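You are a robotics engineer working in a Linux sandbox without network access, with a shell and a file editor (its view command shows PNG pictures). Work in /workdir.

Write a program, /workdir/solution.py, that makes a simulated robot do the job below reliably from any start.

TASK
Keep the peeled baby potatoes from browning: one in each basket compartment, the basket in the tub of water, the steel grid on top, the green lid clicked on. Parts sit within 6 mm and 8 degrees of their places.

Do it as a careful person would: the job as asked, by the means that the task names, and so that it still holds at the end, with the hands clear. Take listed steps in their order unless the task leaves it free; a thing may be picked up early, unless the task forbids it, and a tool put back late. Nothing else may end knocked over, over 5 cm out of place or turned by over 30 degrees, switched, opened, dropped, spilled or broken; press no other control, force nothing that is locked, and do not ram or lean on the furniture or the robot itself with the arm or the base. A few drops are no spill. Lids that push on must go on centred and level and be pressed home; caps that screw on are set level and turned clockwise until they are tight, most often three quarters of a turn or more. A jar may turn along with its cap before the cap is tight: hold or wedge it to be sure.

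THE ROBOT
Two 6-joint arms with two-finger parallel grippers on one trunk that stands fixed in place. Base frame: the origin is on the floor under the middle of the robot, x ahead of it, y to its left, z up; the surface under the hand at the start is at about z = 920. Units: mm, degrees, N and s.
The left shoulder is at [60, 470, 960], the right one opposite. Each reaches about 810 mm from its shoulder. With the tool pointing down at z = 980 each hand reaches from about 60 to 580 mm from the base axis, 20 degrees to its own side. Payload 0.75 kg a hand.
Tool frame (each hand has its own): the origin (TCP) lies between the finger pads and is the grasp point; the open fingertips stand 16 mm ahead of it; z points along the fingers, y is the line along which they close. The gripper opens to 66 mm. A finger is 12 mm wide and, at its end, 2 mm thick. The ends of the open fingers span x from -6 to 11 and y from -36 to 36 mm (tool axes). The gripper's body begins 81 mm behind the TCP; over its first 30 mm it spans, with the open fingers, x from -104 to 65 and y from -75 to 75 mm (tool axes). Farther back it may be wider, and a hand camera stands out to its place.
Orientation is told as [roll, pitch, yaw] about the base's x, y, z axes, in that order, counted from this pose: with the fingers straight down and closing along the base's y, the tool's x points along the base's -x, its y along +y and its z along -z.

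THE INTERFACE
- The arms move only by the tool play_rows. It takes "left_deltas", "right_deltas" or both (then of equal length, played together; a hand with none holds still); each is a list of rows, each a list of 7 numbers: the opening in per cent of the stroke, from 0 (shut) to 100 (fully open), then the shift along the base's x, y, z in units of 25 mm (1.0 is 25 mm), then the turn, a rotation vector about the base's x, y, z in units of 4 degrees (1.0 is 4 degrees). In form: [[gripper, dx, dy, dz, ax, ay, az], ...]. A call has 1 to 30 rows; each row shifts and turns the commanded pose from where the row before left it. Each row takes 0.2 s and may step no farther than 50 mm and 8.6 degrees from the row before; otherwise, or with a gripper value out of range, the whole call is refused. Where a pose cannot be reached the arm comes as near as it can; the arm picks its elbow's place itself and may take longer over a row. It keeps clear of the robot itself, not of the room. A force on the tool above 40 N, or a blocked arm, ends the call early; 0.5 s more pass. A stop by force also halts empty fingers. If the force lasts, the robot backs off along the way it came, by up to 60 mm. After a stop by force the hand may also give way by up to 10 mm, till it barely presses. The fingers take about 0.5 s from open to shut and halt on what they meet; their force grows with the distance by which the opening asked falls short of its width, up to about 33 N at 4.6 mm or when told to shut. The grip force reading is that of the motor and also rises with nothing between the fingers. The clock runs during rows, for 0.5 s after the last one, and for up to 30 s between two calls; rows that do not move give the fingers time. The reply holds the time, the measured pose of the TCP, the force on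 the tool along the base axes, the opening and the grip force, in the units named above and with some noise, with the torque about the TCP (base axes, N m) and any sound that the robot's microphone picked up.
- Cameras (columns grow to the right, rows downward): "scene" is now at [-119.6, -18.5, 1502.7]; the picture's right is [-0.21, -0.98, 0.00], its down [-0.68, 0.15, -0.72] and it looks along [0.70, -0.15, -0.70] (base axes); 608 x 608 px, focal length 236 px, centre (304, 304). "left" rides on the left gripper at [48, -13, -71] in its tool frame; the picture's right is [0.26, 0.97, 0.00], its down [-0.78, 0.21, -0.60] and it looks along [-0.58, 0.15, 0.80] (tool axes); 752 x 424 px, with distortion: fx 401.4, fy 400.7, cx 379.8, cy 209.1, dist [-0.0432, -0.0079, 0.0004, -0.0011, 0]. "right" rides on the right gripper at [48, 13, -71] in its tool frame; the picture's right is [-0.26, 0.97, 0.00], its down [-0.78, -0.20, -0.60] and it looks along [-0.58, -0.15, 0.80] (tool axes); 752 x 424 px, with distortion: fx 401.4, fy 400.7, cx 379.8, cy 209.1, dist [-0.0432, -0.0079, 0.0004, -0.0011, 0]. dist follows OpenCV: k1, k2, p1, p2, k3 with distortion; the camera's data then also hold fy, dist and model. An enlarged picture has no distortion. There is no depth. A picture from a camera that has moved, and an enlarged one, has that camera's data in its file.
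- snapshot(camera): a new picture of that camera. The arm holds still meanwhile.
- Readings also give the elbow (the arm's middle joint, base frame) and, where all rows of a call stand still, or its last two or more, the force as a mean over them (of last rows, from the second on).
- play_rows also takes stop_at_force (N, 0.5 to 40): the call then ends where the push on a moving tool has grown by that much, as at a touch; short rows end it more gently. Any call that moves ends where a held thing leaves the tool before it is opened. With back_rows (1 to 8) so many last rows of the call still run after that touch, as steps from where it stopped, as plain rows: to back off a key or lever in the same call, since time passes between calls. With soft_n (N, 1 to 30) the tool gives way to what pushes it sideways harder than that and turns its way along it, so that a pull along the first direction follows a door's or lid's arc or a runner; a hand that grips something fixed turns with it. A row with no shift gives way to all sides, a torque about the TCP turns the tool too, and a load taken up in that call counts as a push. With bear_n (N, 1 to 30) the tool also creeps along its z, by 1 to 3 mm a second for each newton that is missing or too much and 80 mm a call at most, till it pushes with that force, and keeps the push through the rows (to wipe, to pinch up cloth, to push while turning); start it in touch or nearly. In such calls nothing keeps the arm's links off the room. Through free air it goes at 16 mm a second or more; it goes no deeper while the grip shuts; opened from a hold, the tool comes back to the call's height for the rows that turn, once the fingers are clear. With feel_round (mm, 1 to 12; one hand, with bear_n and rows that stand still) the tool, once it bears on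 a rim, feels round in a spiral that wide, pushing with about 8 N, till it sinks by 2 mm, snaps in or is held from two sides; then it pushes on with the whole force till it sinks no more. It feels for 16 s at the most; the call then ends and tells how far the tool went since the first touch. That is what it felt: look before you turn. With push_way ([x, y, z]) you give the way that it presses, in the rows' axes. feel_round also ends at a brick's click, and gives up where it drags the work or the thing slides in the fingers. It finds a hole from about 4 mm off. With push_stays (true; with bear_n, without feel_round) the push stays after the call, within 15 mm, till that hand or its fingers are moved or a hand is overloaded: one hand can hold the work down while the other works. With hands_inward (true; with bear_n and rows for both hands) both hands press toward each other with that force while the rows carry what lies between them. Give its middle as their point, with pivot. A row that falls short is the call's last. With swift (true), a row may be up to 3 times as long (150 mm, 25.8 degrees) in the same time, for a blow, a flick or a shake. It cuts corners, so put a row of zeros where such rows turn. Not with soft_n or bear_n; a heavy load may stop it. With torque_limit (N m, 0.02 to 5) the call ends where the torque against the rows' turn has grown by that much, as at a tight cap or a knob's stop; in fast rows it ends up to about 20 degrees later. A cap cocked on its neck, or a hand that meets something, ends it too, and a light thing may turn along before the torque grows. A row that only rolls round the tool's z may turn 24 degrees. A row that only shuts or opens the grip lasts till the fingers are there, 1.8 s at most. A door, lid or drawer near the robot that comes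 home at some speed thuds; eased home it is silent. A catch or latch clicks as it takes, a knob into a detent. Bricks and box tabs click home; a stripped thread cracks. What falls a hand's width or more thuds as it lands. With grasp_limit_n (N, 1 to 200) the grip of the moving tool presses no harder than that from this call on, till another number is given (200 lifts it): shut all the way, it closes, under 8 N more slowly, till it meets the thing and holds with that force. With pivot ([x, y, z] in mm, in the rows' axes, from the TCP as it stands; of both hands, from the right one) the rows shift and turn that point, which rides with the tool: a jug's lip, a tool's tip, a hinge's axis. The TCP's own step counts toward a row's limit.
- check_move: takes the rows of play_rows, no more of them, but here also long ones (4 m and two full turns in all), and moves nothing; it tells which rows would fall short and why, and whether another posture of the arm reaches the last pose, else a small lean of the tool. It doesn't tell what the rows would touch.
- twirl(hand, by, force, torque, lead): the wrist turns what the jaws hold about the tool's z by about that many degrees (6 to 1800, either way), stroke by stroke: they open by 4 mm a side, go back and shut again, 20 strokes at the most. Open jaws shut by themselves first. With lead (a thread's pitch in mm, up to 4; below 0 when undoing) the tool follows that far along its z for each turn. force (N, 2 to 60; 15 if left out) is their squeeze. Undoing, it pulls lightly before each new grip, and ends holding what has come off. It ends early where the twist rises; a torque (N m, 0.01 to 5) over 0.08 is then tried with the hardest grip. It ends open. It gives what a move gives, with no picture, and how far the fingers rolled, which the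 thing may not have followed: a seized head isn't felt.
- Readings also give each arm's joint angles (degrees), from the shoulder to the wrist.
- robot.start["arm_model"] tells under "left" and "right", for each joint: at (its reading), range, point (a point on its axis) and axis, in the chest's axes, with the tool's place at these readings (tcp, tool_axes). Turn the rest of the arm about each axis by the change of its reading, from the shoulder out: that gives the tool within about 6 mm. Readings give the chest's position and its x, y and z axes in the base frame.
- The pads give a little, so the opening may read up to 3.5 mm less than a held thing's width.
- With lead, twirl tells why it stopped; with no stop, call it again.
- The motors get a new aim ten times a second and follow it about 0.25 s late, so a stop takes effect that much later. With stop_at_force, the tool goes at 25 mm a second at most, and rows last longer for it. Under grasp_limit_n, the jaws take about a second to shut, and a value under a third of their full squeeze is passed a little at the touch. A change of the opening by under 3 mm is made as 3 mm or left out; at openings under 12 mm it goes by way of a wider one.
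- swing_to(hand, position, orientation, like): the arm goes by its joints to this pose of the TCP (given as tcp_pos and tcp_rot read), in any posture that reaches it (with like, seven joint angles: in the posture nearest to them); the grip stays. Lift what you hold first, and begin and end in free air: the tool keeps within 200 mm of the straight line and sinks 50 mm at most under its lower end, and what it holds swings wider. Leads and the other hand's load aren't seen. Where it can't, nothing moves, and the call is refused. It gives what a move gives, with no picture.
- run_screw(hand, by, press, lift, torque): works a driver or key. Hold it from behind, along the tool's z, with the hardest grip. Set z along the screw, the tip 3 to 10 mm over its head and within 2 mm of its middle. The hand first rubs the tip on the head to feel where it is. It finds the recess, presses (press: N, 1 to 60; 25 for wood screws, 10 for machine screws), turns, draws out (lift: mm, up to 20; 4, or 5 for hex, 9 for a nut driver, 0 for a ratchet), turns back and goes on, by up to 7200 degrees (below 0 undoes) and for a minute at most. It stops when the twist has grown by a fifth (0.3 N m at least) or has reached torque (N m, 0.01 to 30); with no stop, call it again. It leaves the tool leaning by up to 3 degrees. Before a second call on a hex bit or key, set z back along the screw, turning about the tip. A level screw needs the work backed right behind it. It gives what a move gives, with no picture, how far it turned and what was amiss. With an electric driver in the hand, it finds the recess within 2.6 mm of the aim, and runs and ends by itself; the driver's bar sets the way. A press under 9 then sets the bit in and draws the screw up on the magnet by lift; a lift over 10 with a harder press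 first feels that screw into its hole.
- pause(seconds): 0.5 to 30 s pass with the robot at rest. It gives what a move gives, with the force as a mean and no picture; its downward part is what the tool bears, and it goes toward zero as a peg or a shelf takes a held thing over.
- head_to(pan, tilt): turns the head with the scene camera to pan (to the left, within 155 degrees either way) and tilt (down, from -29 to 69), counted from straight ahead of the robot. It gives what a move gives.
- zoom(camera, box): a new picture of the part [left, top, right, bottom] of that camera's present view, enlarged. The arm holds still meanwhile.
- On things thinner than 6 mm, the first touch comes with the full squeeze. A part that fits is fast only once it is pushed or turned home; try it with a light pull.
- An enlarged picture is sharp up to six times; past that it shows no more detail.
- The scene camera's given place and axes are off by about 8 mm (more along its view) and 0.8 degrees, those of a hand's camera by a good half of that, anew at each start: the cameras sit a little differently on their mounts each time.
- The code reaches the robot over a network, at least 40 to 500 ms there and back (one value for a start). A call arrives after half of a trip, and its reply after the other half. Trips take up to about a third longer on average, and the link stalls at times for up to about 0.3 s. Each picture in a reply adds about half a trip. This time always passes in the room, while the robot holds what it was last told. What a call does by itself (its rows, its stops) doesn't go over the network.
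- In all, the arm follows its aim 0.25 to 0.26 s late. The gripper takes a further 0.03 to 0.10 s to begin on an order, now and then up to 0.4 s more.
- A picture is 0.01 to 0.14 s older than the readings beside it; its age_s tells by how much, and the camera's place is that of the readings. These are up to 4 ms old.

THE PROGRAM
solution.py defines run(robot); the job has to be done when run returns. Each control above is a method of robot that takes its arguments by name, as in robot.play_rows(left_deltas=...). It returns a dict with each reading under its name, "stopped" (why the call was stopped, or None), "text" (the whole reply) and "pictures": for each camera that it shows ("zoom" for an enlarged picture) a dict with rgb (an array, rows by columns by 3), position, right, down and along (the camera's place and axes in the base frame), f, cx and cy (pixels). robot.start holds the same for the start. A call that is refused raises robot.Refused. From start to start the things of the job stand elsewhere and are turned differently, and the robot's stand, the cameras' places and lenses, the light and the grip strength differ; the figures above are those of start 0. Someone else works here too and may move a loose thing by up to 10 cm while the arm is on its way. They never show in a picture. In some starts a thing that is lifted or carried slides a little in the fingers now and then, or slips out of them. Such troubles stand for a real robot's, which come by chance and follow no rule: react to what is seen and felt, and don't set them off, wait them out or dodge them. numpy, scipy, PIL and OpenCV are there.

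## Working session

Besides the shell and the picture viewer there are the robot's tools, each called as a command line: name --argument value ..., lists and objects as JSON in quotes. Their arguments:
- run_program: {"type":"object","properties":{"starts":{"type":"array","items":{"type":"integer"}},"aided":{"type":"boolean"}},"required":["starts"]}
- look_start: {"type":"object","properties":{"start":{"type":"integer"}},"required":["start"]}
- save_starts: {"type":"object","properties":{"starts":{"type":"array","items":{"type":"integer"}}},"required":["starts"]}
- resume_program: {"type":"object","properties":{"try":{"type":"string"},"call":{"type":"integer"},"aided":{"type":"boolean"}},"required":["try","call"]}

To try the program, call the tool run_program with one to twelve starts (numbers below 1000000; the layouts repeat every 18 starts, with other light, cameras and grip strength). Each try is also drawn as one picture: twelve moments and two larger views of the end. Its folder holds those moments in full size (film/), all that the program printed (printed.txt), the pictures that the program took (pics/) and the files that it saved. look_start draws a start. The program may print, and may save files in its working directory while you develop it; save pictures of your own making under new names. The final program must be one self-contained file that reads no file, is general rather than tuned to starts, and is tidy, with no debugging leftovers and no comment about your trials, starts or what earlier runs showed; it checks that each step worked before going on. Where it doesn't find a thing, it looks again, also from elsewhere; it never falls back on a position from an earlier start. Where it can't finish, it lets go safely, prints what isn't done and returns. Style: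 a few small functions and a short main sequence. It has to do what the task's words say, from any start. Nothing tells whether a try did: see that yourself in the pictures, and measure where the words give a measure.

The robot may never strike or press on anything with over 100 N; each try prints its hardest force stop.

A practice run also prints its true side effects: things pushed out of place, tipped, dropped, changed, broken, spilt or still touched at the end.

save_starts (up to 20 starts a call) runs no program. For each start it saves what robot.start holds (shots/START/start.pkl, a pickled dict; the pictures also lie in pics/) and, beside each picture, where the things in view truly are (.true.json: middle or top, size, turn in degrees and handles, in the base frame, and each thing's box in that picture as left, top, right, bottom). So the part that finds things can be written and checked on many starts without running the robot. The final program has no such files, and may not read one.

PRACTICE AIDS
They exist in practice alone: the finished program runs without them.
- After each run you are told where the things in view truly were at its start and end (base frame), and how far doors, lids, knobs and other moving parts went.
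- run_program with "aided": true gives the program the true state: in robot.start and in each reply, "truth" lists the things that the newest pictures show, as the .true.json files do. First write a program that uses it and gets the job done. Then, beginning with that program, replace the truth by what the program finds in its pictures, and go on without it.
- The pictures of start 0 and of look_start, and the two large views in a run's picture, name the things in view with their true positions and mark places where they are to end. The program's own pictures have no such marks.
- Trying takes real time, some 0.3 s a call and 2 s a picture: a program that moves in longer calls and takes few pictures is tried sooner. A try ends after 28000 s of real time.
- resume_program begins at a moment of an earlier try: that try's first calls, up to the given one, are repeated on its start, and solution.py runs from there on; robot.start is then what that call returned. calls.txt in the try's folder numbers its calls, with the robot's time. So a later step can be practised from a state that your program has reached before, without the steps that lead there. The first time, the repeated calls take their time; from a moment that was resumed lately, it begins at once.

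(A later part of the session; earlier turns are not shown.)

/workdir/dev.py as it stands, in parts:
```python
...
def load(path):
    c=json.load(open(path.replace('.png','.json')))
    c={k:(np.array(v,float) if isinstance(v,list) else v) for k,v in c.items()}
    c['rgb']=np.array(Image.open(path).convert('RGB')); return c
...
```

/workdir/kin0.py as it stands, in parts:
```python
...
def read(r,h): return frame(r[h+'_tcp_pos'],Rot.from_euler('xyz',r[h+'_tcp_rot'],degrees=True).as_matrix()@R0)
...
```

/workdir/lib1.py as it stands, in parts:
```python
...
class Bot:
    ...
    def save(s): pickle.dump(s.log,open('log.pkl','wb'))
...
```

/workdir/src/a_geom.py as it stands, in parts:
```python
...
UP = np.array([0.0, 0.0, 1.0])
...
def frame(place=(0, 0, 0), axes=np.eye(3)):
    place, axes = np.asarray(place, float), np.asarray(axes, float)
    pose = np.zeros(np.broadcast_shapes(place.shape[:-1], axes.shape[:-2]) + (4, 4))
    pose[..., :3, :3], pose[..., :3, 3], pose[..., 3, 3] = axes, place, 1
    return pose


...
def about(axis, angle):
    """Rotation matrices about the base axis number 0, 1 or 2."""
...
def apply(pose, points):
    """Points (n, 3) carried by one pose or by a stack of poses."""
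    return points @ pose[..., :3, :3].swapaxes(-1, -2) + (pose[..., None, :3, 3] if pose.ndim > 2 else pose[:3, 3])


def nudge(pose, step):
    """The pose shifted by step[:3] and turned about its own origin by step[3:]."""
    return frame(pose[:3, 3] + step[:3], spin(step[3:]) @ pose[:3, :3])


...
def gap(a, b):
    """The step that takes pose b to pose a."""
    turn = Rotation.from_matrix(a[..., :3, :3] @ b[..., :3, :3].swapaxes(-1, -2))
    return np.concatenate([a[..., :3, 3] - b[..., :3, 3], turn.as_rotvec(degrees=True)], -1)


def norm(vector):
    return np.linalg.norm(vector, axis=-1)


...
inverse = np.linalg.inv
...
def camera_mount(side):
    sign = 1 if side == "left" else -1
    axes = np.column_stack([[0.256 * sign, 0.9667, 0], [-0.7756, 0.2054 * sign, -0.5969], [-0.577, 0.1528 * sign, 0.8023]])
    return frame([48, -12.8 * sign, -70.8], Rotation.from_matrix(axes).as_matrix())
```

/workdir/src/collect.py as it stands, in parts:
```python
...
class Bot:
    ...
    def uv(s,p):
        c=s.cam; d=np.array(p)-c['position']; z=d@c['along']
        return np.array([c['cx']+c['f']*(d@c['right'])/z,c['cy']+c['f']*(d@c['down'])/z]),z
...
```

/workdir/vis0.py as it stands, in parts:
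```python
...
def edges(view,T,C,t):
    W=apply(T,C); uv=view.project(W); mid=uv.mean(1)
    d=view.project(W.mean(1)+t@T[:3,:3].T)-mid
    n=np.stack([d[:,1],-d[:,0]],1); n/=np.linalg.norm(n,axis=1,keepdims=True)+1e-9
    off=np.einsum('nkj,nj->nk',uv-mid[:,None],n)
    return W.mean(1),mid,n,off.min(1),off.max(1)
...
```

View /workdir/tmp/a.png

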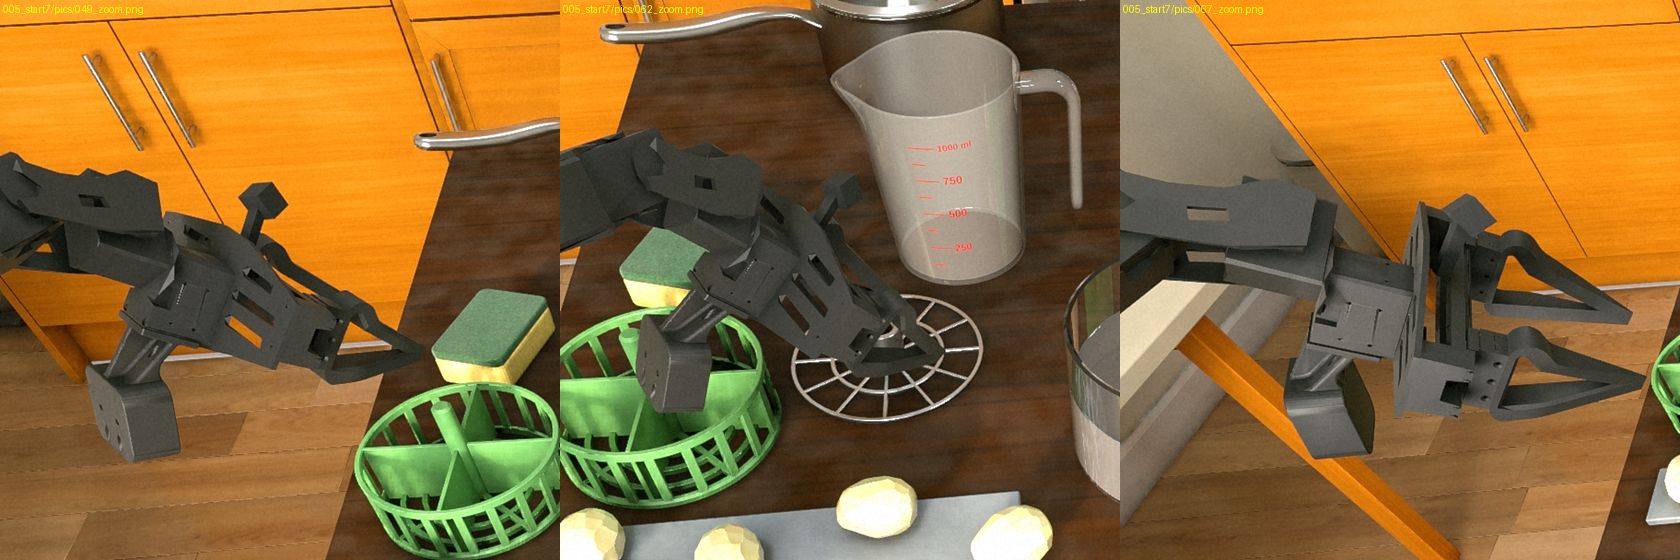

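```bash
cd /workdir; python3 - <<'EOF'
from PIL import Image
import numpy as np
fs=['runs/005_start7/pics/0%d_left.png'%k for k in (64,73,78)]
M=Image.new('RGB',(1504,1696))
for k,f in enumerate(fs[1:]):
    a=np.array(Image.open(f).convert('RGB')).astype(float)/255
    M.paste(Image.fromarray((a**0.55*255).astype(np.uint8)).resize((1504,848),Image.BICUBIC),(0,848*k))
M.save('tmp/a.png')
import pickle
L=pickle.load(open('runs/005_start7/log.pkl','rb'))
print([(i,t,r.get('left_width')) for i,(t,r) in enumerate(L)][62:82])
EOF
```

```text
[(62, 'go', 17.1), (63, 'f', None), (64, 'go', 0.0), (65, 'f', None), (66, 'go', 66.1), (67, 'f', None), (68, 'go', 66.1), (69, 'L', None), (70, 'go', 66.1), (71, 'L', None), (72, 'go', 66.1), (73, 'L', None), (74, 'go', 66.1), (75, 'L', None), (76, 'go', 66.1), (77, 'L', None), (78, 'go', 66.1), (79, 'go', 66.1), (80, 'U', None), (81, 'go', 66.1)]
```

View /workdir/tmp/a.png

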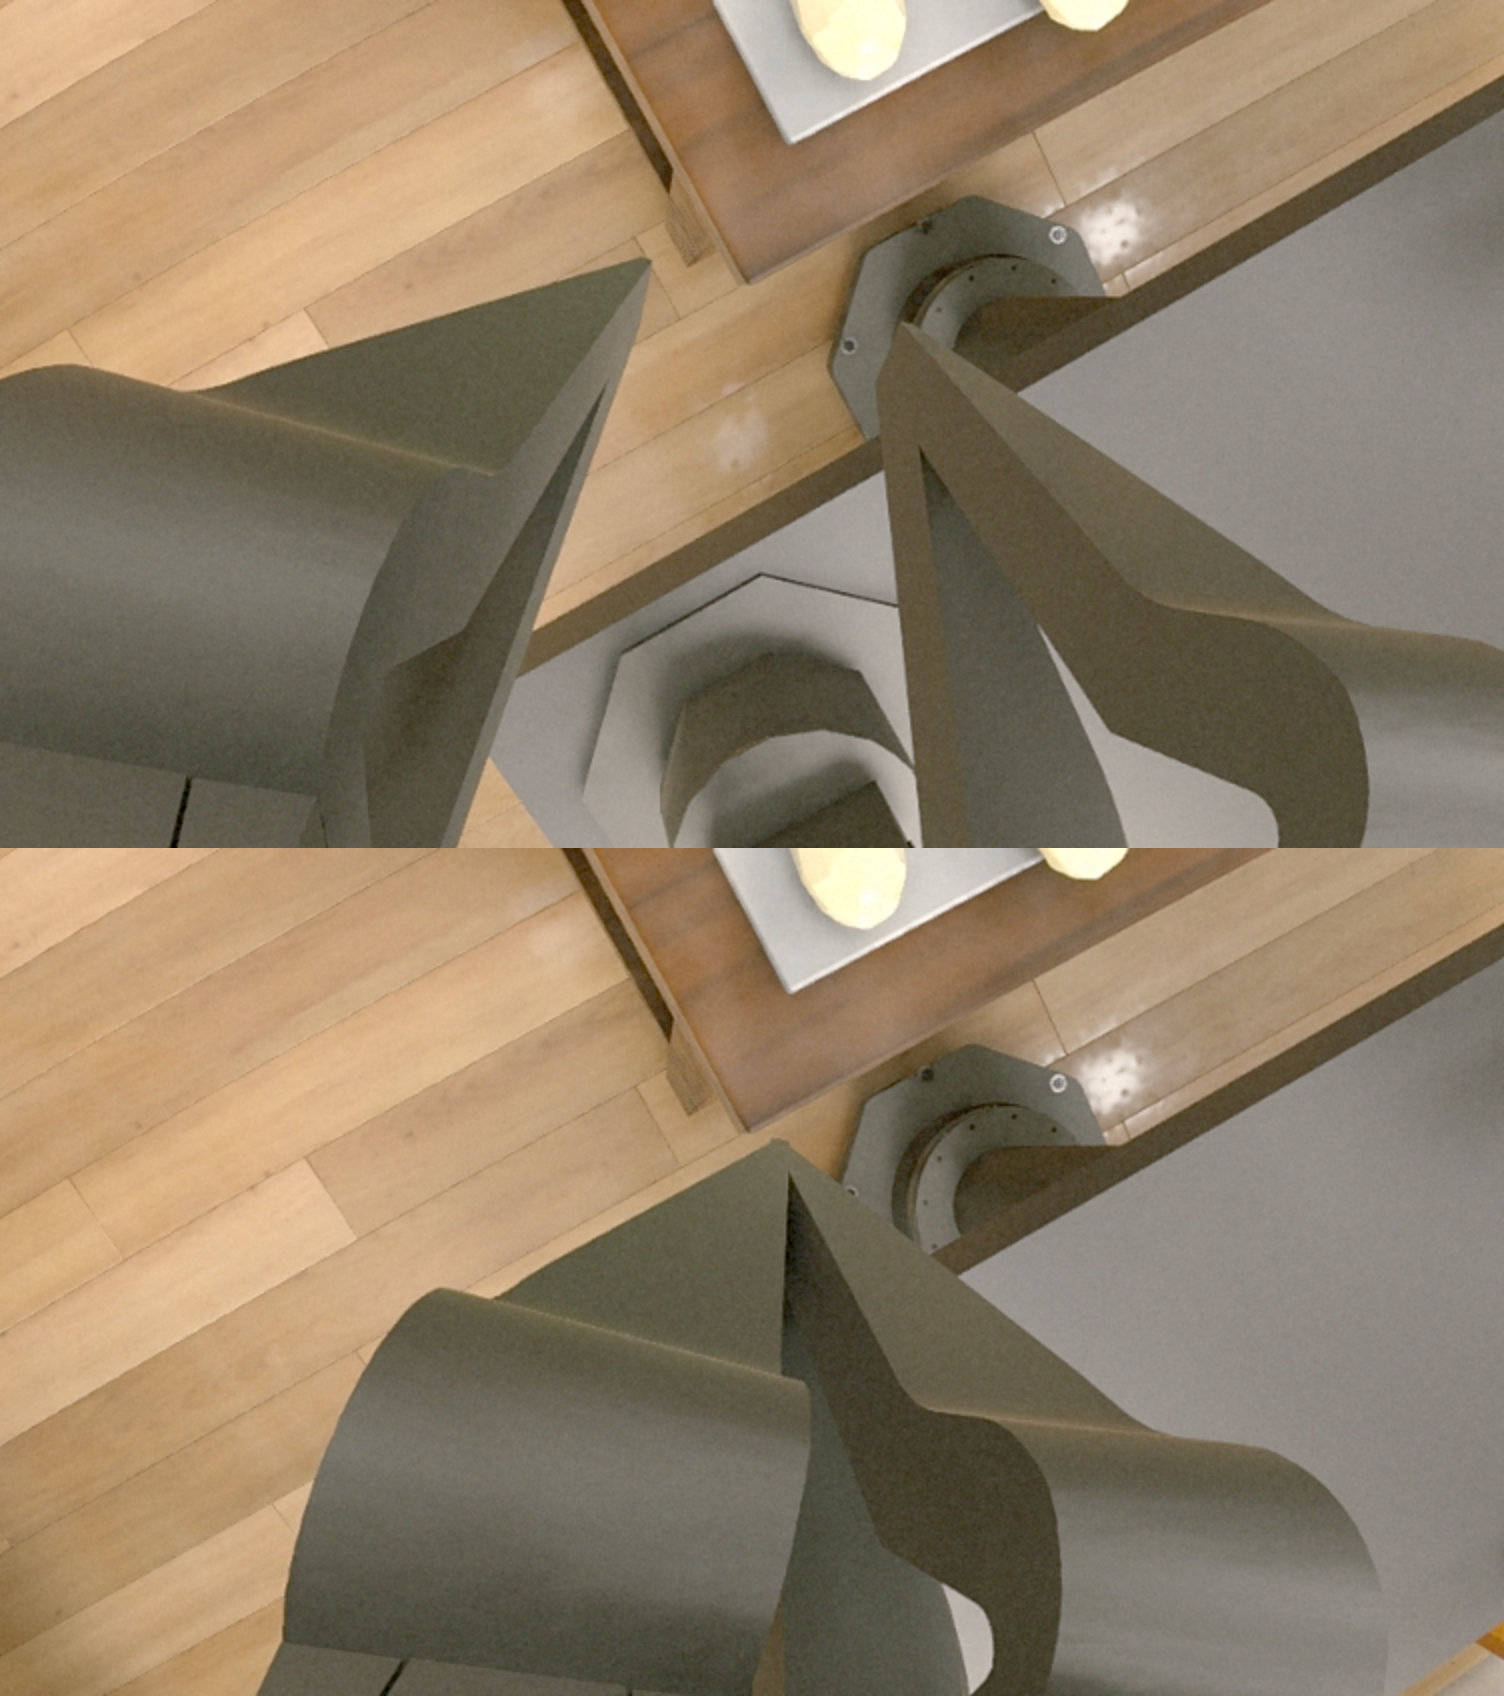

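```bash
cd /workdir; cat > t9.py <<'EOF'
from dev import *
exec(open('src/a_geom.py').read())
np.set_printoptions(precision=1,suppress=True)
c=load('runs/005_start7/pics/073_left.png'); M=camera_mount('left')
K=np.array([[c['f'],0,c['cx']],[0,c['fy'],c['cy']],[0,0,1]])
def ray(p):
    u=cv2.undistortPoints(np.array([[p]],float)/2,K,c['dist'])[0,0]; d=M[:3,:3]@np.r_[u,1]; return d/norm(d)
def tri(a,b,dy):
    A,B=ray(a),ray(b); s=np.linalg.lstsq(np.c_[A,-B],[0,dy,0],rcond=None)[0]; return M[:3,3]+A*s[0], norm(A*s[0]-B*s[1]-[0,dy,0])
def onplane(a,axis,val):
    A=ray(a); return M[:3,3]+A*(val-M[axis,3])/A[axis]
print('L tip',tri((651,262),(780,291),-16.7))
print('L valley outer',tri((190,391),(485,460),-16.7))
print('R valley inner',tri((1150,600),(920,557),16.7))
print('R valley outer',tri((1340,617),(1150,582),16.7))
print('R hole corner',tri((1110,732),(880,697),16.7))
print('R bulge',tri((1368,790),(1061,740),16.7))
for n,p in (('tip+x',(903,322)),('tip-x',(877,385)),('hole apex',(920,447)),('valley',(1150,600)),('low edge',(922,845))):
    print(n,[onplane(p,1,y) for y in (14,16.7,20)])
EOF
python3 t9.py
```

```text
L tip (array([  1.9, -14.6,  21.2]), np.float64(0.18874194887074944))
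L valley outer (array([ 15.6, -37.3, -34.5]), np.float64(0.5697265890347158))
R valley inner (array([ 14.5,  23.3, -35.3]), np.float64(0.014370935145129923))
R valley outer (array([ 13.7,  41.7, -32.7]), np.float64(0.04287306703289674))
R hole corner (array([  6.5,  22.9, -40.5]), np.float64(0.04454771842132947))
R bulge (array([ 20.5,  24.6, -52. ]), np.float64(0.4389917227981437))
tip+x [array([ 9.1, 14. ,  7. ]), array([ 5.1, 16.7, 14.8]), array([ 0.3, 20. , 24.4])]
tip-x [array([ 0.4, 14. ,  6.7]), array([-4.4, 16.7, 14.6]), array([-10.2,  20. ,  24.1])]
hole apex [array([  6.1,  14. , -11.7]), array([ 1.8, 16.7, -5.7]), array([-3.3, 20. ,  1.6])]
valley [array([ 23.1,  14. , -44.5]), array([ 20.6,  16.7, -41.8]), array([ 17.5,  20. , -38.6])]
low edge [array([ -6.6,  14. , -43. ]), array([-12.2,  16.7, -40.2]), array([-18.9,  20. , -36.8])]
```

```bash
cd /workdir; cat > src/b_vision.py <<'EOF'


# ---------------------------------------------------------------- pictures

def picture_pose(picture):
    axes = np.column_stack([picture[name] for name in ("right", "down", "along")])
    return frame(picture["position"], Rotation.from_matrix(axes).as_matrix())


class View:
    """A picture, with the best known pose of the camera that took it."""

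    def __init__(self, picture, pose):
        self.pose, self.told = pose, picture_pose(picture)
        self.focal = np.array([picture["f"], picture.get("fy", picture["f"])])
        self.centre = np.array([picture["cx"], picture["cy"]]) - 0.5
        self.dist = np.array(picture.get("dist", np.zeros(5)), float)
        self.size = np.array(picture["rgb"].shape[1::-1])
        red, green, blue = np.moveaxis(picture["rgb"].astype(np.float32), 2, 0)
        self.channels = {"green": green - red, "steel": blue / 2, "dark": -red - green, "lit": green / 2,
                         "yellow": green - blue - 1.5 * abs(red - green)}

    def project(self, points):
        local = (points - self.pose[:3, 3]) @ self.pose[:3, :3]
        x, y = np.moveaxis(local[..., :2] / np.maximum(local[..., 2:], 1), -1, 0)
        k1, k2, p1, p2, k3 = self.dist
        r = np.minimum(x * x + y * y, 2)
        k = 1 + r * (k1 + r * (k2 + r * k3))
        return np.stack([x * k + 2 * p1 * x * y + p2 * (r + 2 * x * x),
                         y * k + p1 * (r + 2 * y * y) + 2 * p2 * x * y], -1) * self.focal + self.centre

    def rays(self, pixels):
        flat = cv2.undistortPoints(((pixels - self.centre) / self.focal).reshape(-1, 1, 2), np.eye(3), self.dist)
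        rays = np.c_[flat[:, 0], np.ones(len(flat))] @ self.pose[:3, :3].T
        return rays / norm(rays)[:, None]

    def on_level(self, pixels, height):
        rays = self.rays(pixels)
        return self.pose[:3, 3] + rays * (height - self.pose[2, 3]) / np.minimum(rays[:, 2:], -1e-3)

    def scale(self, points):
        """Pixels to the millimetre at these points."""
        return self.focal[0] / np.maximum((points - self.pose[:3, 3]) @ self.pose[:3, 2], 1)

    def shows(self, pixels):
        return ((pixels > 3) & (pixels < self.size - 4)).all(-1)

    def blurred(self, channel, blur):
        key = channel, round(max(blur, 0.7), 1)
        if key not in self.channels:
            self.channels[key] = cv2.GaussianBlur(self.channels[channel], (0, 0), key[1])
        return self.channels[key]


def sample(image, pixels):
    return cv2.remap(image, pixels.astype(np.float32), None, cv2.INTER_CUBIC, borderMode=cv2.BORDER_REPLICATE)


# ---------------------------------------------------------------- shapes of the parts (origin: middle of the underside)

def circle(radius, height, count):
    return about(2, np.linspace(0, 360, count, endpoint=False))[..., 0] * radius + height * UP


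def ring(radii, heights, channel, count=120, solid=False):
    """A ring that stands out in a channel; of a solid disc only the outer edge does."""
    corners = np.stack([circle(r, z, count) for r in radii for z in heights], 1)
    return Band(corners, np.cross(UP, circle(1, 0, count)), channel, solid)


def dividers():
    along = np.repeat(circle(1, 0, 4), 16, 0)
    middle = along * np.tile(np.linspace(12, 66, 16), 4)[:, None] + BASKET_RIM * UP
    return Band(np.stack([middle + np.cross(along, UP) * half for half in (-1.5, 1.5)], 1), along, "lit", False)


Band = namedtuple("Band", "corners tangents channel solid")
Shape = namedtuple("Shape", "bands least_match radius height grip_height grip_width")
BASKET_RIM, BASKET_FLOOR, TUB_FLOOR, LID_PLUG = 49.6, 4.0, 4.0, 7.0
SHAPES = {
    "basket": Shape([ring((69, 73), (44.6, BASKET_RIM), "green"), ring((68.8, 72.8), (0.5, 5.6), "green"), dividers(),
                     *[ring((r - 2, r + 2), (0.5, BASKET_FLOOR), "green", 60) for r in (24, 40, 56)],
                     ring((5.2,), (86,), "lit", 20, True)], 0.3, 73, 86, 73, 14),
    "grid": Shape([ring((66.1, 68.7), (2.3, 3), "steel"), ring((38.1, 40.7), (2.3, 3), "steel", 60),
                   ring((9.1, 12.7), (28,), "steel", 30)], 0.4, 69, 28, 19, 26),
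    "tub": Shape([ring((78.3, 81.2), (100,), "dark"), ring((78.4,), (59.8,), "steel", 120, True),
                  ring((78.4,), (4,), "steel", 120, True)], 0.25, 82, 100, None, None),
    "lid": Shape([ring((85,), (8, 10), "green", 120, True), ring((14,), (36,), "lit", 30, True)], 0.4, 85, 36, 26, 32),
}
POTATO = np.array([25.0, 19.0, 17.0])


# ---------------------------------------------------------------- finding round parts

def likely_places(view, bands, places, count):
    """The few of these places at which a level part best explains the picture."""
    score = np.zeros(len(places))
    blur = 1.5 * view.scale(places.mean(0))
    for band in bands[:2]:
        middle = band.corners.mean(1)[::len(band.corners) // 30]
        outward = middle * [1, 1, 0] / norm(middle[:, :2])[:, None]
        for part in np.array_split(np.arange(len(places)), len(places) // 10000 + 1):
            pixels = [view.project(places[part, None] + middle + outward * step) for step in (-6, 0, 6)]
            inner, on, outer = (sample(view.blurred(band.channel, blur), p) for p in pixels)
            contrast = inner - outer if band.solid else on - np.maximum(inner, outer)
            score[part] += (np.clip(contrast, -2, 8) * view.shows(pixels[1])).mean(1)
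    found = []
    for _ in range(count):
        found.append(places[score.argmax()])
        score[norm((places - found[-1])[:, :2]) < 25] = -np.inf
    return found


def places_round(centre, reach, lifts=(0,)):
    across = [np.arange(-r, r + 1, 3.0) for r in np.broadcast_to(reach, 2)]
    return centre + np.stack(np.meshgrid(*across, lifts), -1).reshape(-1, 3)


def band_offsets(view, band, pose, reach):
    """How far each piece of a band lies from where the pose puts it: points, normals, pixels, weights."""
    corners = apply(pose, band.corners)
    points, pixels = corners.mean(1), view.project(corners)
    middle = pixels.mean(1)
    way = view.project(points + band.tangents @ pose[:3, :3].T) - view.project(points)
    normal = way[:, ::-1] * [1, -1] / (norm(way)[:, None] + 1e-9)
    sides = np.einsum("nkj,nj->nk", pixels - middle[:, None], normal)
    step = max(0.5, reach / 16)
    shifts, half = np.arange(-reach, reach + step / 2, step), max(1, step)

    def level(offset):
        return sample(view.blurred(band.channel, step), middle[:, None] + normal[:, None] * (offset[:, None] + shifts)[..., None])

    rise = level(sides.min(1) + half) - level(sides.min(1) - half)
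    fall = level(sides.max(1) - half) - level(sides.max(1) + half)
    score = rise if band.solid else 0.6 * np.minimum(rise, fall) + 0.2 * (rise + fall)
    peaks = (score[:, 1:-1] >= score[:, :-2]) & (score[:, 1:-1] >= score[:, 2:])
    strength = score[:, 1:-1] * peaks
    best = (strength * (1 - 0.4 * (shifts[1:-1] / reach) ** 2)).argmax(1)
    before, at, after = (score[np.arange(len(best)), best + k] for k in range(3))
    offset = shifts[best + 1] + step * np.clip((before - after) / np.minimum(before - 2 * at + after, -1e-6) / 2, -1, 1)
    weight = np.clip((strength[np.arange(len(best)), best] - 4) / 8, 0, 1)
    return points, normal, offset, weight * view.shows(middle), view.shows(middle)


def refine(view, bands, guess, spread, reach=6.0):
    """Fits a part's pose to its edges. Spread is the guess's uncertainty, reach the search width in mm."""
    pose, prior = guess, np.diag(np.asarray(spread, float) ** -2)
    for width in np.geomspace(max(reach * view.scale(guess[:3, 3]), 4), 3, 6):
        points, normal, offset, weight, seen = map(np.concatenate, zip(*[band_offsets(view, b, pose, width) for b in bands]))
        local, pixels = apply(inverse(pose), points), view.project(points)
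        slope = np.stack([((view.project(apply(nudge(pose, e / 100), local)) - pixels) * normal).sum(1) * 100 for e in np.eye(6)], 1)
        step = np.zeros(6)
        for tolerance in np.geomspace(width, max(0.5, width / 6), 8):
            trust = weight / (1 + ((offset - slope @ step) / tolerance) ** 2) ** 2 / max(tolerance, 1) ** 2
            information = slope.T @ (trust[:, None] * slope)
            step = np.linalg.solve(information + prior, slope.T @ (trust * offset) - prior @ gap(pose, guess))
        pose = nudge(pose, step)
    matched = (weight > 0.3) & (abs(offset - slope @ step) < 1.2)
    return Sighting(view, pose, information, matched.sum() / max(seen.sum(), 0.5 * len(seen)))


Sighting = namedtuple("Sighting", "view pose information match")
ON_TABLE, ANYHOW = [20, 20, 0.5, 0.2, 0.2, 20], [20, 20, 20, 6, 6, 20]


def sight(view, name, guess, reach, spread, lifts=(0,)):
    """Searches round a guess and fits the part there; None if the picture does not bear it out."""
    shape = SHAPES[name]
    starts = likely_places(view, shape.bands, places_round(guess[:3, 3], reach, lifts), 1) if reach else []
    best = max((refine(view, shape.bands, frame(place, guess[:3, :3]), spread) for place in [guess[:3, 3], *starts]),
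               key=lambda sighting: sighting.match)
    if name == "basket" and spread[5] > 5:
        turned = [refine(view, shape.bands, nudge(best.pose, [0, 0, 0, 0, 0, turn]), spread, 3) for turn in range(-30, 46, 15)]
        best = max(turned, key=lambda sighting: sighting.match)
    return best if best.match > shape.least_match else None


def whitened(sighting, pose):
    """Misfit between a sighting and a pose, in units of the sighting's uncertainty."""
    floor = np.diag([0.3, 0.3, 0.3, 0.15, 0.15, 0.15]) ** 2
    root = np.linalg.cholesky(inverse(inverse(sighting.information + 1e-6 * np.eye(6)) + floor)).T
    return root @ pose
EOF
sed -i '1i from collections import namedtuple\n' src/a_geom.py
cat > t10.py <<'EOF'
import pickle,glob,time
exec(open('src/a_geom.py').read()+open('src/b_vision.py').read())
np.set_printoptions(precision=1,suppress=True,linewidth=190)
def V(p): return View(p,picture_pose(p))
for f in sorted(glob.glob('runs/006_*/log.pkl')):
    L=pickle.load(open(f,'rb'))
    T={t['name'].split()[-1]:t for tag,r in L[:6] for t in r.get('truth',[]) if 'centre' in t}
    Z={tag:V(r['pictures']['zoom']) for tag,r in L if tag in('basket','grid','tub','lid','wide')}
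    t0=time.time(); s=f[9:-8]
    for n in SHAPES:
        P=np.r_[T[n]['centre'][:2],920]
        c=likely_places(Z['wide'],SHAPES[n].bands,places_round(np.array([470,-60,920.]),(250,600)),3)
        k=np.argmin(norm(np.array(c)-P))
        g=sight(Z[n],n,frame(c[k]),24,ANYHOW,(-15,0,15))
        s+=f' | {n} #{k} {(c[k]-P)[:2]} {g and gap(g.pose,frame(P,about(2,T[n].get("yaw",0))))[[2,5]]} {g and round(g.match,2)}'
    print(s,round(time.time()-t0,1))
EOF
python3 t10.py
```

```text
start12 | basket #0 [ 3. -9.] [-1.  90.4] 0.49 | grid #0 [  3. -10.] [-0. 88.] 0.92 | tub #0 [ 1. -9.] [-0.6 90. ] 0.48 | lid #1 [ 1. -8.] [  0.9 171. ] 0.91 5.1
start15 | basket #0 [17. -2.] [ 3.8 89.7] 0.48 | grid #0 [17. -3.] [ 5. 90.] 0.93 | tub #1 [14. -4.] [ 4.2 90.1] 0.47 | lid #1 [11. -3.] [  4.3 -92. ] 0.9 4.3
start17 | basket #0 [-14.   2.] [-8.  89.5] 0.5 | grid #0 [-20.   2.] [-8.7 87. ] 0.91 | tub #1 [-16.   4.] [-8.  90.1] 0.51 | lid #0 [-21.   8.] [-10.1  58. ] 0.89 4.9
start23 | basket #0 [19. 14.] [17.3 90.1] 0.46 | grid #0 [19.  8.] [ 17.2 -91. ] 0.9 | tub #1 [ -87. -211.] None None | lid #1 [11. -3.] [  14.5 -139. ] 0.91 4.5
start26 | basket #0 [-7.  0.] [ 1.  89.7] 0.52 | grid #0 [-8.  1.] [ 1.3 91. ] 0.92 | tub #1 [-7.  1.] [ 1.2 90.1] 0.5 | lid #0 [-11.   0.] [ -0.1 105. ] 0.92 4.3
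start29 | basket #0 [-15.   8.] [-6.1 91.5] 0.5 | grid #0 [-12.   7.] [-4.7 90. ] 0.92 | tub #0 [-9.  9.] [-5.4 90.1] 0.51 | lid #1 [-3. 14.] [-5.8  3. ] 0.91 3.6
start38 | basket #0 [9. 9.] [  3.6 -89.4] 0.48 | grid #0 [9. 6.] [ 5.1 87. ] 0.96 | tub #0 [12.  6.] [ 3.8 90.1] 0.51 | lid #1 [ 58. 630.] None None 4.1
start4 | basket #0 [-1. -3.] [-2.1 89.5] 0.47 | grid #0 [-1. -5.] [-0.9 83. ] 0.9 | tub #0 [ 1. -2.] [-2.4 90. ] 0.49 | lid #1 [ 53. 688.] None None 4.1
start45 | basket #0 [-1. -1.] [-7.9 90.1] 0.5 | grid #0 [3. 5.] [-6. 91.] 0.93 | tub #0 [6. 9.] [-4.5 90.1] 0.47 | lid #1 [7. 7.] [-2.8 39. ] 0.92 4.2
start50 | basket #0 [-8.  5.] [-2.5 89.9] 0.48 | grid #0 [-11.   5.] [-2.6 91. ] 0.89 | tub #0 [-8.  4.] [-3.5 90. ] 0.49 | lid #1 [-19.  13.] [ -5.6 135. ] 0.89 4.5
start67 | basket #0 [-4. -9.] [-6.3 89.7] 0.49 | grid #0 [-5. -7.] [-7.5 87. ] 0.93 | tub #0 [-6. -3.] [-8.7 90.1] 0.49 | lid #0 [-12.   4.] [-10.6  41.1] 0.91 4.7
```

```bash
cd /workdir; cat > t10.py <<'EOF'
import pickle,glob,time
exec(open('src/a_geom.py').read()+open('src/b_vision.py').read())
np.set_printoptions(precision=1,suppress=True,linewidth=190)
def V(p): return View(p,picture_pose(p))
R={}
for f in sorted(glob.glob('runs/006_*/log.pkl')):
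    L=pickle.load(open(f,'rb'))
    T={t['name'].split()[-1]:t for tag,r in L[:6] for t in r.get('truth',[]) if 'centre' in t}
    view=[V(r['pictures']['zoom']) for tag,r in L if tag=='wide'][0]
    view.channels['green']=np.maximum(view.channels['green'],-5)
    places=places_round(np.array([470,-60,920.]),(250,600))
    for n in SHAPES:
        P=np.r_[T[n]['centre'][:2],920]; near=norm(places-P)<35
        blur = 1.5 * view.scale(places.mean(0)); Cs=[]
        for band in SHAPES[n].bands[:2]:
            middle = band.corners.mean(1)[::len(band.corners) // 30]
            outward = middle * [1, 1, 0] / norm(middle[:, :2])[:, None]; c=[]
            for part in np.array_split(np.arange(len(places)), len(places) // 10000 + 1):
                pixels = [view.project(places[part, None] + middle + outward * step) for step in (-6, 0, 6)]
                inner, on, outer = (sample(view.blurred(band.channel, blur), p) for p in pixels)
                c.append((inner - outer if band.solid else on - np.maximum(inner, outer))*view.shows(pixels[1]))
            Cs.append(np.concatenate(c))
        for lo,hi in ((-2,8),(-8,8),(-5,15),(-15,15),(-10,30),(0,10),(0,30)):
            s=sum(np.clip(c,lo,hi).mean(1) for c in Cs); R.setdefault((n,lo,hi),[]).append((s[near].max(),s[~near].max()))
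for k,v in sorted(R.items()): v=np.array(v); print(k,v[:,0].round(1),(v[:,0]-v[:,1]).round(1))
EOF
python3 t10.py
```

```text
('basket', -15, 15) [ 0.5  0.1 -5.5  2.6  1.2 -2.1  7.  -1.  -4.3 -1.3 -1.1] [-0.1 -0.6 -6.8  1.3  0.5 -3.3  5.6 -2.  -5.5 -3.  -1.8]
('basket', -10, 30) [ 2.1  2.2 -2.1  4.1  3.1  0.7 10.1  0.9 -1.4  1.2  1. ] [ 0.4  0.3 -4.7  2.1  1.2 -1.5  7.1 -1.5 -3.7 -1.4 -0.8]
('basket', -8, 8) [ 0.7  0.1 -3.6  1.6  0.2 -0.9  4.1 -1.4 -2.9 -0.8 -0.4] [ 0.2 -0.4 -4.4  1.  -0.2 -1.5  3.3 -2.  -3.7 -1.5 -0.8]
('basket', -5, 15) [3.2 3.5 0.9 5.4 3.8 2.7 9.  2.6 1.3 3.4 3.2] [ 1.9  1.9 -1.1  3.4  2.1  0.8  6.8  0.6 -0.6  0.8  1.7]
('basket', -2, 8) [3.5 3.5 2.  4.9 3.6 3.2 6.5 2.5 1.9 3.5 3.4] [2.6 2.3 0.7 3.6 2.3 1.5 5.1 1.3 0.6 1.9 2.3]
('basket', 0, 10) [5.6 6.2 5.1 7.5 6.5 5.7 9.4 5.7 4.9 6.5 6.4] [2.8 2.7 1.3 4.3 2.9 2.  5.8 2.2 1.3 2.4 3. ]
('basket', 0, 30) [ 7.5  8.4  8.   9.8  9.1  7.8 14.3  9.1  6.9  8.5  8.6] [3.8 3.3 2.1 5.3 4.6 2.7 9.2 3.  1.9 2.2 3.9]
('grid', -15, 15) [27.  26.5 16.7 16.9 28.4 25.1 27.8 23.8 23.7 25.8 24.5] [24.6 25.5 15.2 13.4 26.6 23.6 26.3 20.2 20.7 22.9 21.7]
('grid', -10, 30) [46.8 48.5 28.7 26.6 49.4 42.1 49.6 41.1 42.9 40.6 43.7] [42.4 42.5 24.  20.2 41.9 35.5 41.7 35.4 32.6 33.3 36.1]
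('grid', -8, 8) [14.6 14.3  9.8  9.3 15.3 14.  15.5 13.  12.8 14.2 13.1] [13.6 14.   9.3  7.3 14.7 13.5 14.9 11.  11.4 12.7 11.4]
('grid', -5, 15) [27.1 27.2 18.2 18.3 28.5 25.4 27.8 24.3 24.8 26.1 25. ] [22.5 23.3 14.7 13.5 24.1 21.4 22.5 20.5 19.3 20.8 20.6]
('grid', -2, 8) [14.8 14.8 11.3 11.1 15.5 14.4 15.5 13.6 13.7 14.5 13.9] [11.3 11.8  8.3  7.5 12.2 11.5 11.8 10.6 10.1 10.7 10.7]
('grid', 0, 10) [18.6 18.7 14.6 14.5 19.4 17.9 19.2 17.3 17.6 18.1 17.8] [12.  12.4  8.8  7.8 12.8 12.2 12.3 11.  10.9 11.9 11.6]
('grid', 0, 30) [47.2 49.4 32.7 29.5 49.7 43.1 49.7 42.1 44.5 41.1 45. ] [35.6 35.1 20.6 16.  35.8 30.  33.5 28.6 29.7 29.1 31.6]
('lid', -15, 15) [22.5 23.3 24.1 23.6 24.  23.7 19.  19.9 21.2 22.8 23.2] [-3.6 -1.6  1.7 -4.4  1.4 -2.7 -8.7 -5.8 -1.5 -2.4  0.6]
('lid', -10, 30) [41.9 42.  40.5 37.6 41.9 42.7 36.8 38.5 40.1 38.3 41.9] [ -3.2  -4.2   1.2 -11.    2.4  -1.2  -9.9  -7.    4.4  -4.9   3. ]
('lid', -8, 8) [13.2 14.1 14.8 14.8 15.  14.3  9.8 10.8 12.1 13.3 13.9] [-1.7  0.2  2.5 -0.9  1.8 -0.3 -5.7 -3.6 -1.3 -1.   1.2]
('lid', -5, 15) [22.5 23.3 24.1 23.6 24.  23.7 19.  19.9 21.2 22.8 23.2] [-3.6 -1.9  0.5 -4.4  0.4 -2.8 -8.7 -5.8 -1.9 -2.7 -0.2]
('lid', -2, 8) [13.2 14.1 14.8 14.8 15.  14.3 10.4 11.4 12.1 13.3 13.9] [-1.7 -0.   1.6 -0.9  1.1 -0.5 -5.1 -3.  -1.6 -1.2  0.5]
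('lid', 0, 10) [15.9 16.8 17.7 17.8 17.6 17.1 14.  14.3 14.7 16.3 16.6] [-2.5 -0.7  0.7 -1.6  0.4 -1.3 -5.2 -3.5 -2.2 -1.7 -0.3]
('lid', 0, 30) [41.9 42.  40.5 38.5 41.9 42.7 38.1 39.1 40.1 38.3 41.9] [ -3.4  -4.9  -0.4 -10.1   1.2  -1.5  -8.6  -6.4   2.9  -5.3   1.4]
('tub', -15, 15) [14.6  5.7  6.6  5.1  8.1 14.8 16.1 10.8 12.7  8.6 13.6] [ 4.1 -5.5 -4.2 -6.2 -3.1  3.6  3.4  1.3  1.6 -3.4  3.9]
('tub', -10, 30) [26.8 17.3 18.2 12.1 18.8 24.8 29.7 23.2 21.5 19.2 23.7] [ -0.   -9.6  -8.4 -14.2  -8.9  -2.2   0.6  -2.8  -4.9  -8.   -0.9]
('tub', -8, 8) [7.1 2.7 3.6 3.8 4.  8.  8.2 5.7 6.8 4.2 6.9] [ 2.1 -3.2 -2.  -2.6 -1.8  2.6  2.   0.9  1.3 -1.4  2.3]
('tub', -5, 15) [16.4 12.  12.2  8.9 12.9 17.  18.7 15.2 15.5 13.6 16.4] [ 2.7 -1.1 -1.7 -3.7 -1.2  3.8  3.3  2.4  1.2  0.3  3.2]
('tub', -2, 8) [ 9.4  7.1  7.6  6.3  7.9 10.1 10.5  9.   9.4  8.1  9.9] [ 1.4 -0.4 -0.4 -1.1 -0.3  2.5  1.9  1.6  1.2  0.3  2.3]
('tub', 0, 10) [12.9 10.8 11.2  9.2 11.5 13.5 14.3 12.6 12.9 11.9 13.6] [ 1.3 -0.2 -0.2 -1.6  0.   2.5  2.2  1.7  1.2  0.7  2.5]
('tub', 0, 30) [30.5 24.5 24.9 19.5 25.2 28.3 33.5 28.6 26.  25.6 28.4] [ -1.6  -6.6  -5.9 -11.1  -6.9  -3.2   0.4  -2.3  -5.1  -5.8  -2.4]
```

```bash
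cd /workdir; python3 - <<'EOF'
s=open('src/b_vision.py').read()
s=s.replace('"green": green - red,','"green": np.maximum(green - red, -10),')
s=s.replace('''    matched = (weight > 0.3) & (abs(offset - slope @ step) < 1.2)
    return Sighting(view, pose, information, matched.sum() / max(seen.sum(), 0.5 * len(seen)))''','''    bell = np.exp(-(offset - slope @ step) ** 2 / 6.5)
    agreement = np.minimum(2 * weight, 1) * (2 * bell ** 4 - bell)
    return Sighting(view, pose, information, agreement.sum() / max(seen.sum(), 0.5 * len(seen)))''')
s=s.replace('''    pose, prior = guess, np.diag(np.asarray(spread, float) ** -2)''','''    pose, prior = guess, np.diag(np.asarray(spread, float) ** -2)''')
open('src/b_vision.py','w').write(s)
EOF
cat > t10.py <<'EOF'
import pickle,glob,time
exec(open('src/a_geom.py').read()+open('src/b_vision.py').read())
np.set_printoptions(precision=2,suppress=True,linewidth=190)
def V(p): return View(p,picture_pose(p))
for n in SHAPES: SHAPES[n]=SHAPES[n]._replace(least_match=-9)
rng=np.random.default_rng(0)
for f in sorted(glob.glob('runs/006_*/log.pkl')):
    L=pickle.load(open(f,'rb'))
    T={t['name'].split()[-1]:t for tag,r in L[:6] for t in r.get('truth',[]) if 'centre' in t}
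    Z={tag:V(r['pictures']['zoom']) for tag,r in L if tag in('basket','grid','tub','lid','wide','board')}
    t0=time.time(); s=f[9:-8]; places=places_round(np.array([470,-60,920.]),(250,600))
    for n in ('grid','basket','lid','tub'):
        P=np.r_[T[n]['centre'][:2],920]
        c=likely_places(Z['wide'],SHAPES[n].bands,places,4)
        k=np.argmin(norm(np.array(c)-P)); places=places[norm(places-P)>130]
        sp=[20,20,20,6,6,20 if n=='basket' else .01]
        g=sight(Z[n],n,frame(c[k]),24,sp,(-15,0,15))
        false=[sight(Z[m],n,frame(np.r_[T[m]['centre'][:2],920]),24,sp,(-15,0,15)).match for m in SHAPES if m!=n]
        false+=[sight(Z[m],n,frame(np.r_[T[m]['centre'][:2],920]+o),24,sp,(-15,0,15)).match for m,o in (('lid',[170,0,0]),('tub',[170,-80,0]))]
        s+=f' | {n} #{k} {norm(c[k]-P):.0f} {g.match:.2f} false {max(false):.2f}'
    print(s,round(time.time()-t0,1))
EOF
python3 t10.py
```

```text
start12 | grid #0 10 0.84 false 0.18 | basket #0 9 0.40 false 0.05 | lid #0 8 0.86 false 0.27 | tub #0 9 0.34 false 0.33 6.2
start15 | grid #0 17 0.84 false 0.12 | basket #0 17 0.37 false 0.05 | lid #0 11 0.87 false 0.17 | tub #0 15 0.36 false 0.32 5.5
start17 | grid #0 20 0.85 false 0.12 | basket #0 14 0.40 false 0.07 | lid #0 22 0.83 false 0.30 | tub #0 16 0.36 false 0.21 5.3
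start23 | grid #0 21 0.84 false 0.15 | basket #0 24 0.35 false 0.09 | lid #0 11 0.87 false 0.23 | tub #0 27 0.39 false 0.30 5.5
start26 | grid #0 8 0.86 false 0.22 | basket #0 7 0.42 false 0.08 | lid #0 11 0.89 false 0.23 | tub #0 7 0.37 false 0.22 6.0
start29 | grid #0 14 0.85 false 0.13 | basket #0 17 0.41 false 0.08 | lid #0 14 0.86 false 0.19 | tub #0 13 0.36 false 0.15 6.1
start38 | grid #0 11 0.87 false 0.14 | basket #0 13 0.41 false 0.07 | lid #0 18 0.82 false 0.27 | tub #0 13 0.37 false 0.32 6.2
start4 | grid #0 5 0.82 false 0.17 | basket #0 3 0.36 false 0.07 | lid #0 13 0.82 false 0.23 | tub #0 2 0.36 false 0.20 6.1
start45 | grid #0 6 0.85 false 0.16 | basket #0 1 0.41 false 0.07 | lid #0 10 0.87 false 0.23 | tub #0 11 0.37 false 0.33 6.1
start50 | grid #0 12 0.81 false 0.16 | basket #0 9 0.37 false 0.08 | lid #0 16 0.86 false 0.28 | tub #0 9 0.37 false 0.31 5.5
start67 | grid #0 9 0.85 false 0.23 | basket #0 10 0.42 false 0.08 | lid #0 13 0.88 false 0.29 | tub #0 7 0.38 false 0.23 5.8
```

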